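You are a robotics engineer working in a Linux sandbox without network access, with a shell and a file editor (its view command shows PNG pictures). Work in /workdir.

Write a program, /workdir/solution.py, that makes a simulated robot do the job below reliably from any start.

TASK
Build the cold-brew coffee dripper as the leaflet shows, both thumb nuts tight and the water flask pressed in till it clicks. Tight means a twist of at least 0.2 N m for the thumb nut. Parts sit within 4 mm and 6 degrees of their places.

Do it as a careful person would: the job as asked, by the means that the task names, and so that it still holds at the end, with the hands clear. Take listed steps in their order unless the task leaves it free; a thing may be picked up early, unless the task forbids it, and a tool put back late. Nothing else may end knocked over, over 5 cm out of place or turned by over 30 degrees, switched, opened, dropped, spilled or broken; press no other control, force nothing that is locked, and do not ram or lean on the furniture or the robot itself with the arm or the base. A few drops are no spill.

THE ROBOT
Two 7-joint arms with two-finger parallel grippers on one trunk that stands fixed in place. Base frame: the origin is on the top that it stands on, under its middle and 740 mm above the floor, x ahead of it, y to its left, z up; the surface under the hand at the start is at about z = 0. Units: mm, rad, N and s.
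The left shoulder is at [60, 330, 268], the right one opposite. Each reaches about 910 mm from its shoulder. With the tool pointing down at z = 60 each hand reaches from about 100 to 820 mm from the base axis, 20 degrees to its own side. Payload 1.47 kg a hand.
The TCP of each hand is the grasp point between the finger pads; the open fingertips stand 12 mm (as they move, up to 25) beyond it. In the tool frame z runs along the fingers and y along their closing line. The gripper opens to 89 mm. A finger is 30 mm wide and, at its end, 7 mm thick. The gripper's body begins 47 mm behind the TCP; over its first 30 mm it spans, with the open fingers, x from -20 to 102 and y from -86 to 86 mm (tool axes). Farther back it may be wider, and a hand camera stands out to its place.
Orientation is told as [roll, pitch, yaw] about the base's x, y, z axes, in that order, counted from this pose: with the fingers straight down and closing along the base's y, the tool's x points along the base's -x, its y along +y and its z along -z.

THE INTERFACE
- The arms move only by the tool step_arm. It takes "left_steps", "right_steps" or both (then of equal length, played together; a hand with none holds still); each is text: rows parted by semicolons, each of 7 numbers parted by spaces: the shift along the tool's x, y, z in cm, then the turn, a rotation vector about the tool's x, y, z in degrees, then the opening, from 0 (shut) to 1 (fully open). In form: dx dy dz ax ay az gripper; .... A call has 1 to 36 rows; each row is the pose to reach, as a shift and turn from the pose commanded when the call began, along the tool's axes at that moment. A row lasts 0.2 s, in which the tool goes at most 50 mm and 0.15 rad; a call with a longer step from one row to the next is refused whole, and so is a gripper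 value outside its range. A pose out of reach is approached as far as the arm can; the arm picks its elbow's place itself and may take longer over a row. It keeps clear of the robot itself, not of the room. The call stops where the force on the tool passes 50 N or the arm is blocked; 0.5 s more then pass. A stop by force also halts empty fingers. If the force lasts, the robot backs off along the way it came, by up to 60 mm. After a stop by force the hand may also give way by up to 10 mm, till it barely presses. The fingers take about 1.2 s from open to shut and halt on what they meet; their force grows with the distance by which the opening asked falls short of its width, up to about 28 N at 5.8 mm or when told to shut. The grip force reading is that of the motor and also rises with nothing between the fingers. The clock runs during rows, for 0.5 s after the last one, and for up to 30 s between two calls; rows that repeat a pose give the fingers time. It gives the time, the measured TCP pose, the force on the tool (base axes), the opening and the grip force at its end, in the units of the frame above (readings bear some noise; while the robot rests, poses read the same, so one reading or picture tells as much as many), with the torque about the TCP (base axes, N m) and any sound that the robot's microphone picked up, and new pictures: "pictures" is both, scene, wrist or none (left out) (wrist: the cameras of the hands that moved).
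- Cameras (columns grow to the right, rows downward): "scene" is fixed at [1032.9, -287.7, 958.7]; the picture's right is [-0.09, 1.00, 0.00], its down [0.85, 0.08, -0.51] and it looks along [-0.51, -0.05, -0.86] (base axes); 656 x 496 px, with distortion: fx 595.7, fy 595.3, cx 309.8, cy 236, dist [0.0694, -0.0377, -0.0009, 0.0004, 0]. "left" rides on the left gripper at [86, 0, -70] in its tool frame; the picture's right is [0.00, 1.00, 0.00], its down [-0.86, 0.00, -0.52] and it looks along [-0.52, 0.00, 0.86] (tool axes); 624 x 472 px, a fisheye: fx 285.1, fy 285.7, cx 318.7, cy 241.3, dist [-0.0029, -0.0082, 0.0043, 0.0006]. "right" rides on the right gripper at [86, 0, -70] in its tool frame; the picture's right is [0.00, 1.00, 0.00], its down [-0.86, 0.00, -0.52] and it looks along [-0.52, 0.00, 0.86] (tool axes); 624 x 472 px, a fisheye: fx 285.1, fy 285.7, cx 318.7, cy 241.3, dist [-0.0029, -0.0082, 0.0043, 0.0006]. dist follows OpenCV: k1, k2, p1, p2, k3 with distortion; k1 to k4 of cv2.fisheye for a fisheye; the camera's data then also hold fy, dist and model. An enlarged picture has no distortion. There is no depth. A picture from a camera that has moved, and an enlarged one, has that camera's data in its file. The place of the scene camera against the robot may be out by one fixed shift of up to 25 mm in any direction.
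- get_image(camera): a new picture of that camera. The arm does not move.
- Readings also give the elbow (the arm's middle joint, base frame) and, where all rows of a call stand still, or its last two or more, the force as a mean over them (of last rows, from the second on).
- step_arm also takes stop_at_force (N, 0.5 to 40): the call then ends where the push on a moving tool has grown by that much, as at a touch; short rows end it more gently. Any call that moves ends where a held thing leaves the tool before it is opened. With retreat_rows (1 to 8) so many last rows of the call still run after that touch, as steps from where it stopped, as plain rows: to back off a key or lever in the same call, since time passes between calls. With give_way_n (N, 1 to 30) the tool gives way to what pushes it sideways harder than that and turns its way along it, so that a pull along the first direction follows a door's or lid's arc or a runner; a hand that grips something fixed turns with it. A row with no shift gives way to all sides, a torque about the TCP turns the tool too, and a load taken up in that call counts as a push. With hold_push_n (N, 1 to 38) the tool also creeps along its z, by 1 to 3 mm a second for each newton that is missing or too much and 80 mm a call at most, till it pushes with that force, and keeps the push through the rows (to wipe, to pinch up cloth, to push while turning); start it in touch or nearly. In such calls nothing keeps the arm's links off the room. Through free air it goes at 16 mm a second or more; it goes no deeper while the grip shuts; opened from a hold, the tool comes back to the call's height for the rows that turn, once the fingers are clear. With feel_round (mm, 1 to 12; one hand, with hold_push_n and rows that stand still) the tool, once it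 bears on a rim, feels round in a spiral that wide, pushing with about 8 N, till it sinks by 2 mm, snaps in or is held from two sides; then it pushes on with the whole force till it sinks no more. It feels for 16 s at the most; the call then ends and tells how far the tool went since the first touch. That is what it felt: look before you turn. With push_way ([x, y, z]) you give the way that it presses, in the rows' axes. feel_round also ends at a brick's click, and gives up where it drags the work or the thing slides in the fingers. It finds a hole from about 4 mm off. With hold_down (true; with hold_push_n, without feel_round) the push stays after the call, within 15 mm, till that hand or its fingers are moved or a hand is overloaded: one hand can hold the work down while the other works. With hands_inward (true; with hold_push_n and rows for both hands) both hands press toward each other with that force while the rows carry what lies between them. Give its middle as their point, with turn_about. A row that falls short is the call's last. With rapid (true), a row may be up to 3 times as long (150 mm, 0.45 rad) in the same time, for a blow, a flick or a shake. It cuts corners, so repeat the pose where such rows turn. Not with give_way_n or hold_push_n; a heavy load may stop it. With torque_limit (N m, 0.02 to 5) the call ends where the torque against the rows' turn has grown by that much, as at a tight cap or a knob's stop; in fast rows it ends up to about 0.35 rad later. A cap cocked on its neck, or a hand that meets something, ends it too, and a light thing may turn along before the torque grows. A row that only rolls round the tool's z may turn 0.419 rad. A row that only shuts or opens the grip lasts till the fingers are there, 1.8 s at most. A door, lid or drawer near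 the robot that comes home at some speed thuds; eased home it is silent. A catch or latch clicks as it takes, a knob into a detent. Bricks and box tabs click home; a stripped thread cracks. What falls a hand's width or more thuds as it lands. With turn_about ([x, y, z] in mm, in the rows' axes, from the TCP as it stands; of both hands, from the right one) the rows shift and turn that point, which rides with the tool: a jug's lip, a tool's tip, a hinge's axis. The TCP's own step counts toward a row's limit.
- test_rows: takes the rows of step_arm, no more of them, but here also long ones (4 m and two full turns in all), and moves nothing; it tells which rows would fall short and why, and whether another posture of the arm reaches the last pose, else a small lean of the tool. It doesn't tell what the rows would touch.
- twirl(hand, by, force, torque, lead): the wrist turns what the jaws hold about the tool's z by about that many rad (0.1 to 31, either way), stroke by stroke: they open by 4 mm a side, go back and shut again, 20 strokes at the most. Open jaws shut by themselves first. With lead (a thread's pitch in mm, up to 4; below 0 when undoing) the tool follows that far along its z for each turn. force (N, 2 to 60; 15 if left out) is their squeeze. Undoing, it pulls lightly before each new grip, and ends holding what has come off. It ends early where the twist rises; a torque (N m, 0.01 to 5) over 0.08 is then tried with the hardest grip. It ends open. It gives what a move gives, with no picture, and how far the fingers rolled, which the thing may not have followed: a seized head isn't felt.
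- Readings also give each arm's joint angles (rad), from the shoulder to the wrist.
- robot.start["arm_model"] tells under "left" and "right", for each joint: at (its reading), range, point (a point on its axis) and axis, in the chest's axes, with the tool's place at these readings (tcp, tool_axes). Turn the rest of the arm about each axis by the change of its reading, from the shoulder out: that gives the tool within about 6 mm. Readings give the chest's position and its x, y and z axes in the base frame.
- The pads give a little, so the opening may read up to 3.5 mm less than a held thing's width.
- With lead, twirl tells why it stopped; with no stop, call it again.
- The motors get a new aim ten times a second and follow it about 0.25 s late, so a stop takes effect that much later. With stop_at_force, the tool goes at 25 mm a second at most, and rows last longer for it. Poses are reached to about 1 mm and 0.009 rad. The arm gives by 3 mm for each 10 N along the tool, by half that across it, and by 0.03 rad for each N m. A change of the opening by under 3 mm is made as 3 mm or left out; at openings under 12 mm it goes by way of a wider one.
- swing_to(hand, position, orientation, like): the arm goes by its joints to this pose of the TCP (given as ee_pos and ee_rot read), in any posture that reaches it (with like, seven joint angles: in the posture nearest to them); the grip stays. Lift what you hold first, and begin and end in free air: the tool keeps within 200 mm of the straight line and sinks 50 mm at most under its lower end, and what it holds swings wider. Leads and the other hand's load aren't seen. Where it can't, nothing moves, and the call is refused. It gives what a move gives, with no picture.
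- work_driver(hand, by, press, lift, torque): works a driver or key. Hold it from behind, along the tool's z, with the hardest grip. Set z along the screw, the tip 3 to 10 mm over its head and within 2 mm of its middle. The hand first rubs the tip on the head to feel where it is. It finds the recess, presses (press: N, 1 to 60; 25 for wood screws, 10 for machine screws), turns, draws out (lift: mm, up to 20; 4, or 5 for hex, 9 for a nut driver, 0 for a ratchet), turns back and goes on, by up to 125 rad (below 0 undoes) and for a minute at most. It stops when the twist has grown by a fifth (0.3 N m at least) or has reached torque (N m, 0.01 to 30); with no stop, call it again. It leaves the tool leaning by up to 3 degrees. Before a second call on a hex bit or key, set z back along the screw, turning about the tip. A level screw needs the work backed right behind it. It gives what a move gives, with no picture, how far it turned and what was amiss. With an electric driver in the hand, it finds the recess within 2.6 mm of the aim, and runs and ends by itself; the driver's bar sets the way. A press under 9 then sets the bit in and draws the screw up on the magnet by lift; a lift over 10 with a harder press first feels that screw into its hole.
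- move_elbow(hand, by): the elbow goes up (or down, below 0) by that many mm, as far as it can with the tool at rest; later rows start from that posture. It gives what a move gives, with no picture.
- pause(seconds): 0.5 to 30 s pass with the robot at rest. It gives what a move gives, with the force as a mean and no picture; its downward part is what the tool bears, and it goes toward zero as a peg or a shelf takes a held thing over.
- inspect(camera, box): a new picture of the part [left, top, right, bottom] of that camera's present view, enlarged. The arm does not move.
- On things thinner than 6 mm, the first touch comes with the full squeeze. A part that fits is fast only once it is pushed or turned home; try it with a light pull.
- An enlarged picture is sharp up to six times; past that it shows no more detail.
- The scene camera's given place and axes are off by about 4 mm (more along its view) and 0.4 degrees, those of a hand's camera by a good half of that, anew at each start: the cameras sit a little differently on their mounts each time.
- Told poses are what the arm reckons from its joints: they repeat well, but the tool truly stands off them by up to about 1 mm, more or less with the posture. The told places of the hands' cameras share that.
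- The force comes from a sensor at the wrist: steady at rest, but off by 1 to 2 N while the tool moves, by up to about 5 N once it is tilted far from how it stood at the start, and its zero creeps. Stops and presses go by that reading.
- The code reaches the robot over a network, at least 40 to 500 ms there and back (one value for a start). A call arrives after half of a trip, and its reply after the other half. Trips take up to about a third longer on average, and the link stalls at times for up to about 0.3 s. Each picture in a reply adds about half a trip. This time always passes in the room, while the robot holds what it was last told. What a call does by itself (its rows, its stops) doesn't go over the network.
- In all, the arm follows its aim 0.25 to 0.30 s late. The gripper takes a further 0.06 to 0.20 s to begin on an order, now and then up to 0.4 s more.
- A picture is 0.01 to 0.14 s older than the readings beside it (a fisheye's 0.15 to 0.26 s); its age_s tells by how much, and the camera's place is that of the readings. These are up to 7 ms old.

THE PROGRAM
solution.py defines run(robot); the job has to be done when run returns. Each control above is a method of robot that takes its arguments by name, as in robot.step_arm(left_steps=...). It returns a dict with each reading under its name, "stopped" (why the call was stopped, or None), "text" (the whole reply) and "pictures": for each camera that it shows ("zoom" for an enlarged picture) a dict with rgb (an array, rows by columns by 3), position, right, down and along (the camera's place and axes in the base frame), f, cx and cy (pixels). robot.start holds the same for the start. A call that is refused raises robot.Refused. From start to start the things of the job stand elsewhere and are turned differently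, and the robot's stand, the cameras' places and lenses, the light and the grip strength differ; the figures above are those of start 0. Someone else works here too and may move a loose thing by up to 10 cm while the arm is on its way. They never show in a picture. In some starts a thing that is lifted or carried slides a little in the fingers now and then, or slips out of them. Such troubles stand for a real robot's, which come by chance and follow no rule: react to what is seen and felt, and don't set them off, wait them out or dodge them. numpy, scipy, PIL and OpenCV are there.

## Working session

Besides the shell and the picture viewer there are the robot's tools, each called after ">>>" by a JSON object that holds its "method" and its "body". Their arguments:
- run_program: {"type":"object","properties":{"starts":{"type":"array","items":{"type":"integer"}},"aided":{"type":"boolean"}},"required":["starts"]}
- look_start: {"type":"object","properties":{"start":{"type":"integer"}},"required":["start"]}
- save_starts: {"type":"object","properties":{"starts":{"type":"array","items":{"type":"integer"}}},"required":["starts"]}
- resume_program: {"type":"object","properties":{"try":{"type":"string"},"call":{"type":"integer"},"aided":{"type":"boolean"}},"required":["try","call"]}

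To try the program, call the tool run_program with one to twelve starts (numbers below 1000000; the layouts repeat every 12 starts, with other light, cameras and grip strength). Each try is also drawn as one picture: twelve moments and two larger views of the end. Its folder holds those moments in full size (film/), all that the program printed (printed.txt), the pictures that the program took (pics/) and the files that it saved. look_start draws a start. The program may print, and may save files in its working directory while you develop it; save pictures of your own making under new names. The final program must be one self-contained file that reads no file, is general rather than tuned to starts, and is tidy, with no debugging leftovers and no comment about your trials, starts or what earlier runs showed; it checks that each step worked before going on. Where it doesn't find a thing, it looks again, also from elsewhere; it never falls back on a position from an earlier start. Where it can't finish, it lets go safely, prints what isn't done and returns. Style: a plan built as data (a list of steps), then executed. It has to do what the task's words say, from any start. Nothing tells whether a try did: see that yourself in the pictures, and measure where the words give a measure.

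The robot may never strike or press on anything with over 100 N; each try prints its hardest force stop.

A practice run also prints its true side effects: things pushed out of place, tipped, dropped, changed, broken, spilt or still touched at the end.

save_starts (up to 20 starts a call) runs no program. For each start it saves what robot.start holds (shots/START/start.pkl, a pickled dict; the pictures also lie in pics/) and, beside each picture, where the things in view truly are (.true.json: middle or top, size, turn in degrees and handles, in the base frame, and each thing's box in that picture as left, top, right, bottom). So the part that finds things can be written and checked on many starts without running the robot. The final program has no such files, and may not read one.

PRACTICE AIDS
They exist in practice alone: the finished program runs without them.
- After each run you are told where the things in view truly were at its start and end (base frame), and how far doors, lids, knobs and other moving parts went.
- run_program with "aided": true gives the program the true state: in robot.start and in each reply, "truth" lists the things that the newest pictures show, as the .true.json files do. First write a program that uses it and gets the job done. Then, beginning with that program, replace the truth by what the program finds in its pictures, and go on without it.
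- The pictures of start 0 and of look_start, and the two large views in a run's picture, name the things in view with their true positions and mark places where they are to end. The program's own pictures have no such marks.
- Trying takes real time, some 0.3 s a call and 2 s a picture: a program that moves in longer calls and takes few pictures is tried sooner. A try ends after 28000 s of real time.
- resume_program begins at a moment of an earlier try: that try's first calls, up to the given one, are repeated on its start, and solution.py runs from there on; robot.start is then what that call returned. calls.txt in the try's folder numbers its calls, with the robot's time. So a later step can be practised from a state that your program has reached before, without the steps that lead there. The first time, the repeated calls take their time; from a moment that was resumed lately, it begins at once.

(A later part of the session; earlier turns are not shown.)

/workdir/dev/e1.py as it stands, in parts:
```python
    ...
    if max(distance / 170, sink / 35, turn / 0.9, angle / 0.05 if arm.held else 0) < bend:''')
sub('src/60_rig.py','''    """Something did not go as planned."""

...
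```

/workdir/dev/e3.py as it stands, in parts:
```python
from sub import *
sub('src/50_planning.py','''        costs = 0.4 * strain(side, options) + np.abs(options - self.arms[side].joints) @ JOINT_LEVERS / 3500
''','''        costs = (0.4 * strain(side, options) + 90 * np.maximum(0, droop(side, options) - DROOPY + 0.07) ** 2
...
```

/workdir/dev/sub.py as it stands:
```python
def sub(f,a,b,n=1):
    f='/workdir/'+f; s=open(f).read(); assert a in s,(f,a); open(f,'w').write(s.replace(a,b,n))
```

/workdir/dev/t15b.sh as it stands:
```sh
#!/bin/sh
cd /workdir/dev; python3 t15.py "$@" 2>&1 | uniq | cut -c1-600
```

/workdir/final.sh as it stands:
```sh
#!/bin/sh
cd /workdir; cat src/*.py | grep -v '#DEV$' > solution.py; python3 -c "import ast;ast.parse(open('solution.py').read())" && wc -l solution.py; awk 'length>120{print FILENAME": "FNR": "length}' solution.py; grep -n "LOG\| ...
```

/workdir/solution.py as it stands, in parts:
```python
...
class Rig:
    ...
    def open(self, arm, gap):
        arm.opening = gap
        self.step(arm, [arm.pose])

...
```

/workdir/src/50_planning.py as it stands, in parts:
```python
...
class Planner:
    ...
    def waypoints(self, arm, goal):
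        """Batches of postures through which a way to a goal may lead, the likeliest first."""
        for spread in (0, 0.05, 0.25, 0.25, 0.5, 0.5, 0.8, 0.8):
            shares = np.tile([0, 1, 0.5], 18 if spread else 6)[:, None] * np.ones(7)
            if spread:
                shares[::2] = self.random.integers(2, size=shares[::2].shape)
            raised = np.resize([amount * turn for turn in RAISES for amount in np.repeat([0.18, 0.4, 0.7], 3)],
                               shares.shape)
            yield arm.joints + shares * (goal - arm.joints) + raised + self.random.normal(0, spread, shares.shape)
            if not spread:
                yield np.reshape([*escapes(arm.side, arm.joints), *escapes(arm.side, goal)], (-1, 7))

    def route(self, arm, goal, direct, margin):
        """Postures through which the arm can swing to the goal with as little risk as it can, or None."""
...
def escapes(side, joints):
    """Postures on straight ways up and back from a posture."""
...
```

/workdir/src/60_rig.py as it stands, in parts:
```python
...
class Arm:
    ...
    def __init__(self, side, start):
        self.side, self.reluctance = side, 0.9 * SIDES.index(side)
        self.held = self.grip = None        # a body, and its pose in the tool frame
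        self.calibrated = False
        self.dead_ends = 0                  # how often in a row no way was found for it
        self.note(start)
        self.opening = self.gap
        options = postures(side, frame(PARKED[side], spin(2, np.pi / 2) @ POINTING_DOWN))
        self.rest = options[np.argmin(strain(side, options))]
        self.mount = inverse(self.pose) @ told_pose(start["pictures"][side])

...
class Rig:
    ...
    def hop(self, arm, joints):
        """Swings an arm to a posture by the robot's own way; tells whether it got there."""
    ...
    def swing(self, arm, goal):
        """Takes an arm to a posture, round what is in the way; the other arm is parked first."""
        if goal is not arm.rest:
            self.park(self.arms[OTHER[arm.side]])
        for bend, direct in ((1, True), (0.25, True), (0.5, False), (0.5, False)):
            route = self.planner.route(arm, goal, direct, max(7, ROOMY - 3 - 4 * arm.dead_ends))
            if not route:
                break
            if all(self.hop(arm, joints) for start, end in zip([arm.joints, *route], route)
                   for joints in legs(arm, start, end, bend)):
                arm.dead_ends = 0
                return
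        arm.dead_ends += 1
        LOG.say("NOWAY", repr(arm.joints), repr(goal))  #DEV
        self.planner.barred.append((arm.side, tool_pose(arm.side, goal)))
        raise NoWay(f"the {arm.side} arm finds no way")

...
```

```bash
cd /workdir; ./final.sh; python3 -m pyflakes solution.py 2>&1 | head; grep -n -i "trial\|start [0-9]\|earlier run\|layout\|debug\|todo\|open(\|truth\|pickle" solution.py | head -20; sed -n '/^# -* geometry/,/^# -* the kit/p' solution.py | head -330
```

```text
2587 solution.py
python3.13: No module named pyflakes
1647:    def open(self, arm, gap):
1657:            self.open(arm, gap)
2145:        self.rig.open(arm, 0)
2148:            self.rig.open(arm, visit.opening)
2168:        self.rig.open(arm, visit.opening)
2324:                self.rig.open(arm, 0)
2327:                self.rig.open(arm, min(FULL_GAP, arm.gap + 10))
# ---------------------------------------------------------------- geometry

X, Y, Z = AXES = np.eye(3)


def unit(v):
    v = np.asarray(v, float)
    return v / (np.linalg.norm(v, axis=-1, keepdims=True) + 1e-12)


def spin(axis, angle):
    """Rotation matrices about a coordinate axis (0, 1, 2), for any shape of angles in rad."""
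    angle = np.asarray(angle, float)
    i, j = (axis + 1) % 3, (axis + 2) % 3
    m = np.zeros(angle.shape + (3, 3))
    m[..., axis, axis] = 1
    m[..., i, i] = m[..., j, j] = np.cos(angle)
    m[..., j, i] = np.sin(angle)
    m[..., i, j] = -np.sin(angle)
    return m


def turn(vector):
    return Rotation.from_rotvec(vector).as_matrix()


def turn_vector(matrix):
    return Rotation.from_matrix(matrix).as_rotvec()


def turn_onto(a, b):
    """The smallest rotation that takes direction a to direction b."""
    axis = np.cross(a, b)
    if np.linalg.norm(axis) < 1e-9:
        axis = np.cross(a, X if abs(a[0]) < 0.9 else Y)
    return turn(unit(axis) * angle_between(a, b))


def angle_between(a, b):
    return np.arccos(np.clip(np.sum(unit(a) * unit(b), -1), -1, 1))


def wrap(angle):
    return (angle + np.pi) % (2 * np.pi) - np.pi


def heading(angle, rise=0.0):
    return np.array([np.cos(angle) * np.cos(rise), np.sin(angle) * np.cos(rise), np.sin(rise)])


def frame(position=(0, 0, 0), axes=None):
    pose = np.eye(4)
    pose[:3, 3] = position
    if axes is not None:
        pose[:3, :3] = axes
    return pose


def inverse(pose):
    return frame(-pose[:3, 3] @ pose[:3, :3], pose[:3, :3].T)


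def shifted(pose, by):
    return frame(pose[:3, 3] + by, pose[:3, :3])


def to_world(pose, points):
    return np.asarray(points, float) @ pose[:3, :3].T + pose[:3, 3]


def carried(poses, points):
    """The same points, carried along by each of several poses."""
    poses = np.asarray(poses)
    return points @ poses[..., :3, :3].swapaxes(-1, -2) + poses[..., None, :3, 3]


def to_local(pose, points):
    return (np.asarray(points, float) - pose[:3, 3]) @ pose[:3, :3]


def blend(a, b, share):
    rotation = turn(share * turn_vector(b[:3, :3] @ a[:3, :3].T))
    return frame(a[:3, 3] + share * (b[:3, 3] - a[:3, 3]), rotation @ a[:3, :3])


def apart(a, b):
    """Distance (mm) and angle (rad) between two poses."""
    return np.linalg.norm(a[:3, 3] - b[:3, 3]), np.linalg.norm(turn_vector(a[:3, :3].T @ b[:3, :3]))


# ---------------------------------------------------------------- solids


class Region:
    """Signed distance to a plane region that is given as an outline followed by its holes."""

    def __init__(self, loops):
        self.low = loops[0].min(0) - 6
        extent = loops[0].max(0) + 6 - self.low
        self.cell = max(0.1, np.sqrt(extent.prod()) / 600)
        mask = np.zeros(np.ceil(extent / self.cell).astype(int)[::-1] + 1, np.uint8)
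        for k, loop in enumerate(loops):
            corners = np.round((loop - self.low) / self.cell * 16).astype(np.int32)
            cv2.fillPoly(mask, [corners], int(k == 0), shift=4)
        outside = cv2.distanceTransform(1 - mask, cv2.DIST_L2, cv2.DIST_MASK_PRECISE)
        inside = cv2.distanceTransform(mask, cv2.DIST_L2, cv2.DIST_MASK_PRECISE)
        self.field = (outside - np.maximum(inside - 1, 0)) * self.cell

    def __call__(self, u, v):
        u, v = (u - self.low[0]) / self.cell, (v - self.low[1]) / self.cell
        cu, cv = np.clip(u, 0, self.field.shape[1] - 1), np.clip(v, 0, self.field.shape[0] - 1)
        near = self.field[(cv + 0.5).astype(int), (cu + 0.5).astype(int)]
        beyond = np.hypot(u - cu, v - cv) * self.cell
        return np.where(beyond > 0, np.hypot(near - 6, beyond + 6), near)


def spaced(low, high, spacing):
    return np.linspace(low, high, int(np.ceil(np.max(np.abs(high - low)) / spacing)) + 1)


def along_lines(starts, ends, spacing):
    """Evenly spaced points, with their tangents, on straight segments."""
    lengths = np.linalg.norm(ends - starts, axis=1)
    marks = np.concatenate([[0], np.cumsum(lengths)])
    at = np.arange(spacing / 2, marks[-1], spacing)
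    index = np.searchsorted(marks, at, side="right") - 1
    tangents = unit(ends - starts)[index]
    return starts[index] + tangents * (at - marks[index])[:, None], tangents


class Slab:
    """A plane region drawn out along z."""

    def __init__(self, loops, bottom, top):
        self.loops, self.bottom, self.top = [np.array(loop, float) for loop in loops], bottom, top
        self.region = Region(self.loops)
        self.box = np.array([[*self.loops[0].min(0), bottom], [*self.loops[0].max(0), top]])

    def distance(self, p):
        flat = self.region(p[..., 0], p[..., 1])
        rise = np.maximum(self.bottom - p[..., 2], p[..., 2] - self.top)
        return np.minimum(np.maximum(flat, rise), 0) + np.hypot(np.maximum(flat, 0), np.maximum(rise, 0))

    def edges(self, eye, spacing):
        starts, ends = [], []
        for loop in self.loops:
            low, high = (np.insert(loop, 2, z, axis=1) for z in (self.bottom, self.top))
            side = np.roll(low, -1, 0) - low
            sharp = angle_between(side, np.roll(side, 1, 0)) > 0.7
            starts += [low, high, low[sharp]]
            ends += [np.roll(low, -1, 0), np.roll(high, -1, 0), high[sharp]]
        return along_lines(np.vstack(starts), np.vstack(ends), spacing)

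    def skin(self, spacing):
        flat = np.vstack([along_lines(loop, np.roll(loop, -1, 0), spacing)[0] for loop in self.loops])
        return np.vstack([np.insert(flat, 2, z, axis=1) for z in spaced(self.bottom, self.top, spacing)])


class Lathe:
    """A profile of (radius, z) corners turned about z. Plain corners don't show, rounded ones on the outline alone."""

    def __init__(self, profile, centre=(0, 0), plain=(), rounded=()):
        self.profile, self.centre, self.rounded = np.array(profile, float), np.array([*centre, 0.0]), rounded
        self.rims = np.array([p for k, p in enumerate(self.profile) if p[0] > 0 and k not in plain + rounded])
        mirrored = self.profile.copy()
        mirrored[mirrored[:, 0] == 0, 0] = -30
        self.region = Region([mirrored])
        radius, z = self.profile[:, 0].max(), self.profile[:, 1]
        self.box = self.centre + [[-radius, -radius, z.min()], [radius, radius, z.max()]]

    def distance(self, p):
        return self.region(np.hypot(p[..., 0] - self.centre[0], p[..., 1] - self.centre[1]), p[..., 2])

    def edges(self, eye, spacing):
        points, tangents, eye = [], [], eye - self.centre
        for (radius, z), k in [*((rim, None) for rim in self.rims), *((self.profile[k], k) for k in self.rounded)]:
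            a = np.linspace(0, 2 * np.pi, max(8, int(2 * np.pi * radius / spacing)), endpoint=False)
            rays = np.stack([np.cos(a), np.sin(a), 0 * a], 1)
            if k:
                facing = [(rays @ eye - radius) * dz - (eye[2] - z) * dr
                          for dr, dz in np.diff(self.profile[k - 1:k + 2], axis=0)]
                rays = rays[facing[0] * facing[1] < 0]
            points.append(rays * radius + z * Z)
            tangents.append(np.cross(Z, rays))
        for (r0, z0), (r1, z1) in zip(self.profile, self.profile[1:]):
            if z1 - z0 < 0.6 * spacing:
                continue
            cosine = (r0 + (eye[2] - z0) * (r1 - r0) / (z1 - z0)) / (np.hypot(eye[0], eye[1]) + 1e-9)
            if abs(cosine) < 1:
                rays = np.array([heading(np.arctan2(eye[1], eye[0]) + s * np.arccos(cosine)) for s in (1, -1)])
                outline = along_lines(rays * r0 + Z * z0, rays * r1 + Z * z1, spacing)
                points.append(outline[0])
                tangents.append(outline[1])
        return np.vstack(points) + self.centre, np.vstack(tangents)

    def skin(self, spacing):
        rows = np.vstack([self.rims, along_lines(self.profile[:-1], self.profile[1:], spacing)[0]])
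        points = [r * heading(a) + z * Z for r, z in rows for a in spaced(0, 2 * np.pi, spacing / max(r, 1))[1:]]
        return np.array(points) + self.centre


class Taper:
    """A block between two level rectangles, each given as (z, least x, most x, least y, most y)."""

    def __init__(self, one, other):
        self.low, self.high = np.array(sorted([one, other]), float)
        both = np.array([self.low, self.high])
        self.box = np.array([both[:, [1, 3, 0]].min(0), both[:, [2, 4, 0]].max(0)])
        self.slant = 1 / np.hypot(1, (self.high - self.low)[1:] / (self.high - self.low)[0])

    def distance(self, p):
        share = np.clip((p[..., 2] - self.low[0]) / (self.high[0] - self.low[0]), 0, 1)[..., None]
        sides = (p[..., [0, 0, 1, 1]] - self.low[1:] - share * (self.high - self.low)[1:]) * self.slant
        gaps = np.stack([np.maximum(-sides[..., 0], sides[..., 1]), np.maximum(-sides[..., 2], sides[..., 3]),
                         np.maximum(self.low[0] - p[..., 2], p[..., 2] - self.high[0])])
        return np.minimum(gaps.max(0), 0) + np.linalg.norm(np.maximum(gaps, 0), axis=0)

    def edges(self, eye, spacing):
        low, high = (np.array([[r[1], r[3], r[0]], [r[2], r[3], r[0]], [r[2], r[4], r[0]], [r[1], r[4], r[0]]])
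                     for r in (self.low, self.high))
        return along_lines(np.vstack([low, high, low]),
                           np.vstack([np.roll(low, 1, 0), np.roll(high, 1, 0), high]), spacing)

    def skin(self, spacing):
        levels, points = spaced(self.low, self.high, spacing), []
        for k, (z, x0, x1, y0, y1) in enumerate(levels):
            points += [(x, y, z) for x in spaced(x0, x1, spacing) for y in spaced(y0, y1, spacing)
                       if k in (0, len(levels) - 1) or x in (x0, x1) or y in (y0, y1)]
        return np.array(points)


class Balls:
    """A cluster of balls."""

    def __init__(self, middles, radii):
        self.middles, self.radii = middles, radii
        self.box = np.array([(middles - radii[:, None]).min(0), (middles + radii[:, None]).max(0)])

    def distance(self, p):
        return np.min(np.linalg.norm(p[..., None, :] - self.middles, axis=-1) - self.radii, -1)


class Ground:
    """All that lies under z = 0."""

    box = np.array([[-2e3, -2e3, -1e3], [2e3, 2e3, 0]])

    def distance(self, p):
        return p[..., 2]


class Shape:
    """A union of solids."""

    def __init__(self, *solids):
        self.solids = solids
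        self.box = np.array([np.min([s.box[0] for s in solids], 0), np.max([s.box[1] for s in solids], 0)])
        self.middle = self.box.mean(0)
        self.corners = np.array(list(itertools.product(*self.box.T)))
        self.reach = np.linalg.norm(self.box[1] - self.middle)

    def distance(self, points):
        return np.min([s.distance(points) for s in self.solids], 0)

    @functools.cache
    def skin(self, spacing):
        return np.vstack([s.skin(spacing) for s in self.solids])

    def centroid(self):
        return self.skin(self.reach / 20).mean(0)

    def edges(self, eye, spacing):
        """Creases and outlines seen from eye, as points and tangents."""
        points, tangents = (np.vstack(a) for a in zip(*[s.edges(eye, spacing) for s in self.solids]))
        seen = ~self.hides(points, eye)
        return points[seen], tangents[seen]

    def hides(self, points, eye, margin=-0.3):
        """Which of the points this shape covers from eye."""
        rays = unit(eye - points)
        with np.errstate(divide="ignore", invalid="ignore"):
            cuts = (self.box[:, None] + np.array([-1, 1])[:, None, None] * max(margin, 0) - points) / rays
        at = np.maximum(np.nanmax(cuts.min(0), 1), 0.5)
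        end = np.minimum(np.nanmin(cuts.max(0), 1), np.linalg.norm(eye - points, axis=1))
        covered = np.zeros(len(points), bool)
        live = np.flatnonzero(at < end)
        for step in range(60):
            if not len(live):
                break
            gap = self.distance(points[live] + rays[live] * at[live, None]) - margin
            covered[live[gap < 0]] = True
            at[live] += np.maximum(gap, 0.6 + 0.12 * step)
            live = live[(gap >= 0) & (at[live] < end[live])]
        return covered


def circle(radius, x=0.0, start=0.0, end=360.0, y=0.0):
    a = np.radians(np.linspace(start, end, max(4, int(abs(end - start) / 5)), endpoint=end - start < 360))
    return np.stack([x + radius * np.cos(a), y + radius * np.sin(a)], 1)


def rectangle(length, width, x=0.0, y=0.0, corner=0.0):
    signs = [(1, 1), (-1, 1), (-1, -1), (1, -1)]
    middles = [(x + s * (length / 2 - corner), y + t * (width / 2 - corner)) for s, t in signs]
    if not corner:
        return np.array(middles)
    return np.vstack([circle(corner, mx, 90 * k, 90 * k + 90, my) for k, (mx, my) in enumerate(middles)])


def shelf_outline(length, width, corner, boss):
    bar = rectangle(length, width, corner=corner)
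    meet = np.degrees(np.arcsin(width / 2 / boss))
    quarter = len(bar) // 4
    return np.vstack([bar[:quarter], circle(boss, 0, meet, 180 - meet), bar[quarter:3 * quarter],
                      circle(boss, 0, 180 + meet, 360 - meet), bar[3 * quarter:]])


# ---------------------------------------------------------------- the kit (mm; z is up in the finished dripper)
```

```bash
cd /workdir/dev; cat > e4.py <<'E'
from sub import *
sub('src/50_planning.py','''                yield np.reshape([*escapes(arm.side, arm.joints), *escapes(arm.side, goal)], (-1, 7))
''','''                yield np.array([*escapes(arm.side, arm.joints), *escapes(arm.side, goal), *arm.trail, arm.rest])
''')
sub('src/60_rig.py','''        self.dead_ends = 0                  # how often in a row no way was found for it
''','''        self.dead_ends = 0                  # how often in a row no way was found for it
        self.trail = collections.deque(maxlen=10)       # the latest postures that it has swung through
''')
sub('src/60_rig.py','''            if not route:
                break
            if all(self.hop(''','''            if not route:
                break
            arm.trail.extend([arm.joints, *route[:-1]])
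            if all(self.hop(''')
E
python3 e4.py; (MODE=lost timeout 560 python3 t72.py 3 2>&1 | cut -c1-400 | tail -1) & (timeout 560 python3 t71.py ../src 2>&1 | tail -5 | cut -c1-300); wait
```

```text
3 left 14 swings 219 left-arm 2 22s relays 0 SETBACK the carafe isn't in its place  | DROOP 0.65 | SETBACK can't find the carafe  | DROOP 0.65 | SETBACK can't find the carafe  | DROOP 0.65 | SETBACK can't find the carafe 
../src 0 views 57 hops 125 lift<.35: 0 <.25: 0 noway 0 leeway [] 12s
../src 1 views 57 hops 136 lift<.35: 6 <.25: 3 noway 0 leeway ['(0, 0.15) None', '(0, 0.15) None', '(0, 0.15) None'] 35s
```

```bash
cd /workdir; (time timeout 575 dev/t15b.sh 9 0 1 2 3 4 5 6 7 8 10 11) 2>&1 | tail -16 | cut -c1-200
```

```text
9 left 0 swings 105 left-arm 11 275s relays 4 LEEWAY (inf, 0.15) thumb nut
0 left 0 swings 66 left-arm 1 22s relays 0 
1 left 0 swings 68 left-arm 2 36s relays 1 
2 left 0 swings 62 left-arm 1 47s relays 1 
3 left 0 swings 60 left-arm 2 25s relays 0 
4 left 0 swings 61 left-arm 2 18s relays 0 
5 left 0 swings 88 left-arm 2 60s relays 1 LEEWAY (inf, 0.15) carafe
6 left 0 swings 73 left-arm 2 39s relays 1 LEEWAY (inf, 0.15) flask | DROOP 0.65
7 left 0 swings 70 left-arm 2 32s relays 1 
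8 left 0 swings 71 left-arm 1 56s relays 1 
10 left 0 swings 79 left-arm 1 39s relays 0 LEEWAY (inf, 0.15) post
11 left 0 swings 64 left-arm 1 31s relays 0 

real	5m49.788s
user	11m15.516s
sys	0m0.677s
```

```bash
cd /workdir; ./final.sh; cp solution.py dev/final_038.py; python3 - <<'E'
import ast,re,collections
s=open('/workdir/solution.py').read(); t=ast.parse(s)
words=collections.Counter(re.findall(r'[A-Za-z_]\w*',s))
names=set()
for n in ast.walk(t):
    if isinstance(n,(ast.FunctionDef,ast.ClassDef)): names.add(n.name)
    if isinstance(n,ast.Name) and isinstance(n.ctx,ast.Store): names.add(n.id)
    if isinstance(n,ast.Attribute) and isinstance(n.ctx,ast.Store): names.add(n.attr)
    if isinstance(n,ast.alias): names.add(n.asname or n.name)
print('used once:',[n for n in names if words[n]<2])
E
sed -n '/^# -* pictures\|^# -* vision\|^class View/,/^# -* the arms/p' solution.py | grep -n '#\|"""' | cut -c1-150 | head -60; tail -32 solution.py
```

```text
2589 solution.py
used once: ['__call__']
1:# ---------------------------------------------------------------- pictures
4:EDGE_SLOPE = 0.02       # change of tone per pixel at which an edge begins to count
5:EDGE_SWELL = 0.15       # how far (mm) all of a part's outline may seem moved outwards or inwards
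14:    """A picture with the pose of its camera (axes: right, down, along).
17:    """
49:        """Which points lie in the picture, covered neither by the hand nor by other bodies."""
67:        """A map of the pixels that the hulls of some bodies take."""
75:        """Looks for an edge across each model edge, within reach (mm).
79:        """
117:    """A pose to be fitted, and how far (mm, rad) it may be off along and about the axes of a pivot frame.
120:    """
145:    """How far points move along their normals as a frame shifts along and turns about its axes."""
151:    """Moves the beliefs of (shape, belief) items till their edges lie on those of the views.
155:    """
195:    """Fits items with more and more play (mm) till they agree well; gives the best agreement, and their poses.
198:    """
215:# ---------------------------------------------------------------- finding things
217:USUAL_GREY = np.array([0.155, -0.02, 4.45])     # warmth, redness and brightness of the parts board
218:COLOURS = {                                     # their ranges against the board's, and how softly these end
233:    """Warmth, redness and brightness of each pixel."""
240:    """How well each pixel has a colour, from 0 to 1."""
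255:    """How much a view tells about places: it falls with the size of a pixel there."""
260:    """A grid of places over the table, and where they show in the views."""
272:        """The weight of the views that show a colour at each place, and of all that show no alike body there."""
281:        """The merit and the pose of the best match of a thing's big face."""
302:        """The places with most of a kind's colour that no known body accounts for."""
316:    """The edges, sorted by direction, and the colour that a view shows on a plane that faces it."""
350:        """How well a part at pose, moved by each of the shifts, matches."""
369:    """A few of a kind's edges as seen from one direction, and a few points within it."""
380:    """The ways in which a thing may be turned where it lies."""
390:    """The sharpest views of a place that see it from unlike sides."""
401:    """The unlike poses near a place at which a kind matches the views best."""
423:    """How much of a part has its colour in the views."""
431:    """Poses with much the same outline: a post that is slid along itself, a round part that is turned end for end."""
439:    """What speaks against a pose at which a part floats, or sinks into something."""
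445:    """The merit and the pose of the best match of a kind near a place."""
468:# ---------------------------------------------------------------- the arms and hands as models
            raise Setback(f"the {step.part} didn't click")
        self.adopt(self.fits[step.part], body, 0)


# ---------------------------------------------------------------- the plan

POSTS = ("first post", "second post")
PLAN = [
    Survey((NARROW_SHELF, WIDE_SHELF, POST, POST, FLASK, LID, GLASS, CARAFE, VALVE, NUT, NUT, SIEVE)),
    Fit("first post", POST, ("plinth",), (SPAN, 0, 8), entry=26, gate=26),
    Fit("second post", POST, ("plinth",), (-SPAN, 0, 8), entry=26, gate=26),
    Fit("carafe", CARAFE, ("plinth",), (0, 0, 34), entry=4, gate=4),
    Fit("wide shelf", WIDE_SHELF, POSTS, (0, 0, 121.9), entry=124, gate=100),
    Fit("grounds glass", GLASS, ("wide shelf",), (0, 0, -12), entry=22, gate=22),
    Fit("sieve", SIEVE, ("grounds glass",), (0, 0, 45.1), entry=25, gate=25),
    Fit("narrow shelf", NARROW_SHELF, POSTS, (0, 0, 221.9), entry=24, gate=24),
    Fit("first nut", NUT, POSTS[:1], (0, 0, 232), entry=14, gate=14, rest=9),
    Tighten("first nut", 0.3, "tighten the first nut"),
    Fit("second nut", NUT, POSTS[1:], (0, 0, 232), entry=14, gate=14, rest=9),
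    Tighten("second nut", 0.3, "tighten the second nut"),
    Tighten("first nut", 0.3, "make sure that the first nut is still tight"),
    Fit("valve", VALVE, ("narrow shelf",), (0, 0, -18), entry=28, gate=19),
    Fit("flask", FLASK, ("valve",), (0, 0, 32), entry=14, gate=14, rest=1.5),
    Press("flask", (22, 32, 40, 50), "press the flask in"),
    Fit("lid", LID, ("flask",), (0, 0, 78), entry=7, gate=7),
]


def run(robot):
    builder = Builder(robot, PLAN)
    left = builder.carry_out()
    print("Not done: " + "; ".join(step.title for step in left) if left else "The dripper is built.")
```

```bash
cd /workdir && ls && cmp solution.py dev/final_038.py && echo same && wc -l solution.py && python3 -c "import ast;ast.parse(open('solution.py').read());print('ok')" && sed -n 1,60p solution.py
```

```text
build.sh
dev
final.sh
lg
pics
runs
shots
solution.py
src
start0
tt.py
same
2589 solution.py
ok
"""Builds the cold-brew coffee dripper of the leaflet."""

import collections
import contextlib
import copy
import functools
import itertools
from dataclasses import dataclass

import cv2
import numpy as np
from scipy import ndimage
from scipy.sparse import csgraph
from scipy.spatial.transform import Rotation

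# ---------------------------------------------------------------- geometry

X, Y, Z = AXES = np.eye(3)


def unit(v):
    v = np.asarray(v, float)
    return v / (np.linalg.norm(v, axis=-1, keepdims=True) + 1e-12)


def spin(axis, angle):
    """Rotation matrices about a coordinate axis (0, 1, 2), for any shape of angles in rad."""
    angle = np.asarray(angle, float)
    i, j = (axis + 1) % 3, (axis + 2) % 3
    m = np.zeros(angle.shape + (3, 3))
    m[..., axis, axis] = 1
    m[..., i, i] = m[..., j, j] = np.cos(angle)
    m[..., j, i] = np.sin(angle)
    m[..., i, j] = -np.sin(angle)
    return m


def turn(vector):
    return Rotation.from_rotvec(vector).as_matrix()


def turn_vector(matrix):
    return Rotation.from_matrix(matrix).as_rotvec()


def turn_onto(a, b):
    """The smallest rotation that takes direction a to direction b."""
    axis = np.cross(a, b)
    if np.linalg.norm(axis) < 1e-9:
        axis = np.cross(a, X if abs(a[0]) < 0.9 else Y)
    return turn(unit(axis) * angle_between(a, b))


def angle_between(a, b):
    return np.arccos(np.clip(np.sum(unit(a) * unit(b), -1), -1, 1))


def wrap(angle):
    return (angle + np.pi) % (2 * np.pi) - np.pi
```

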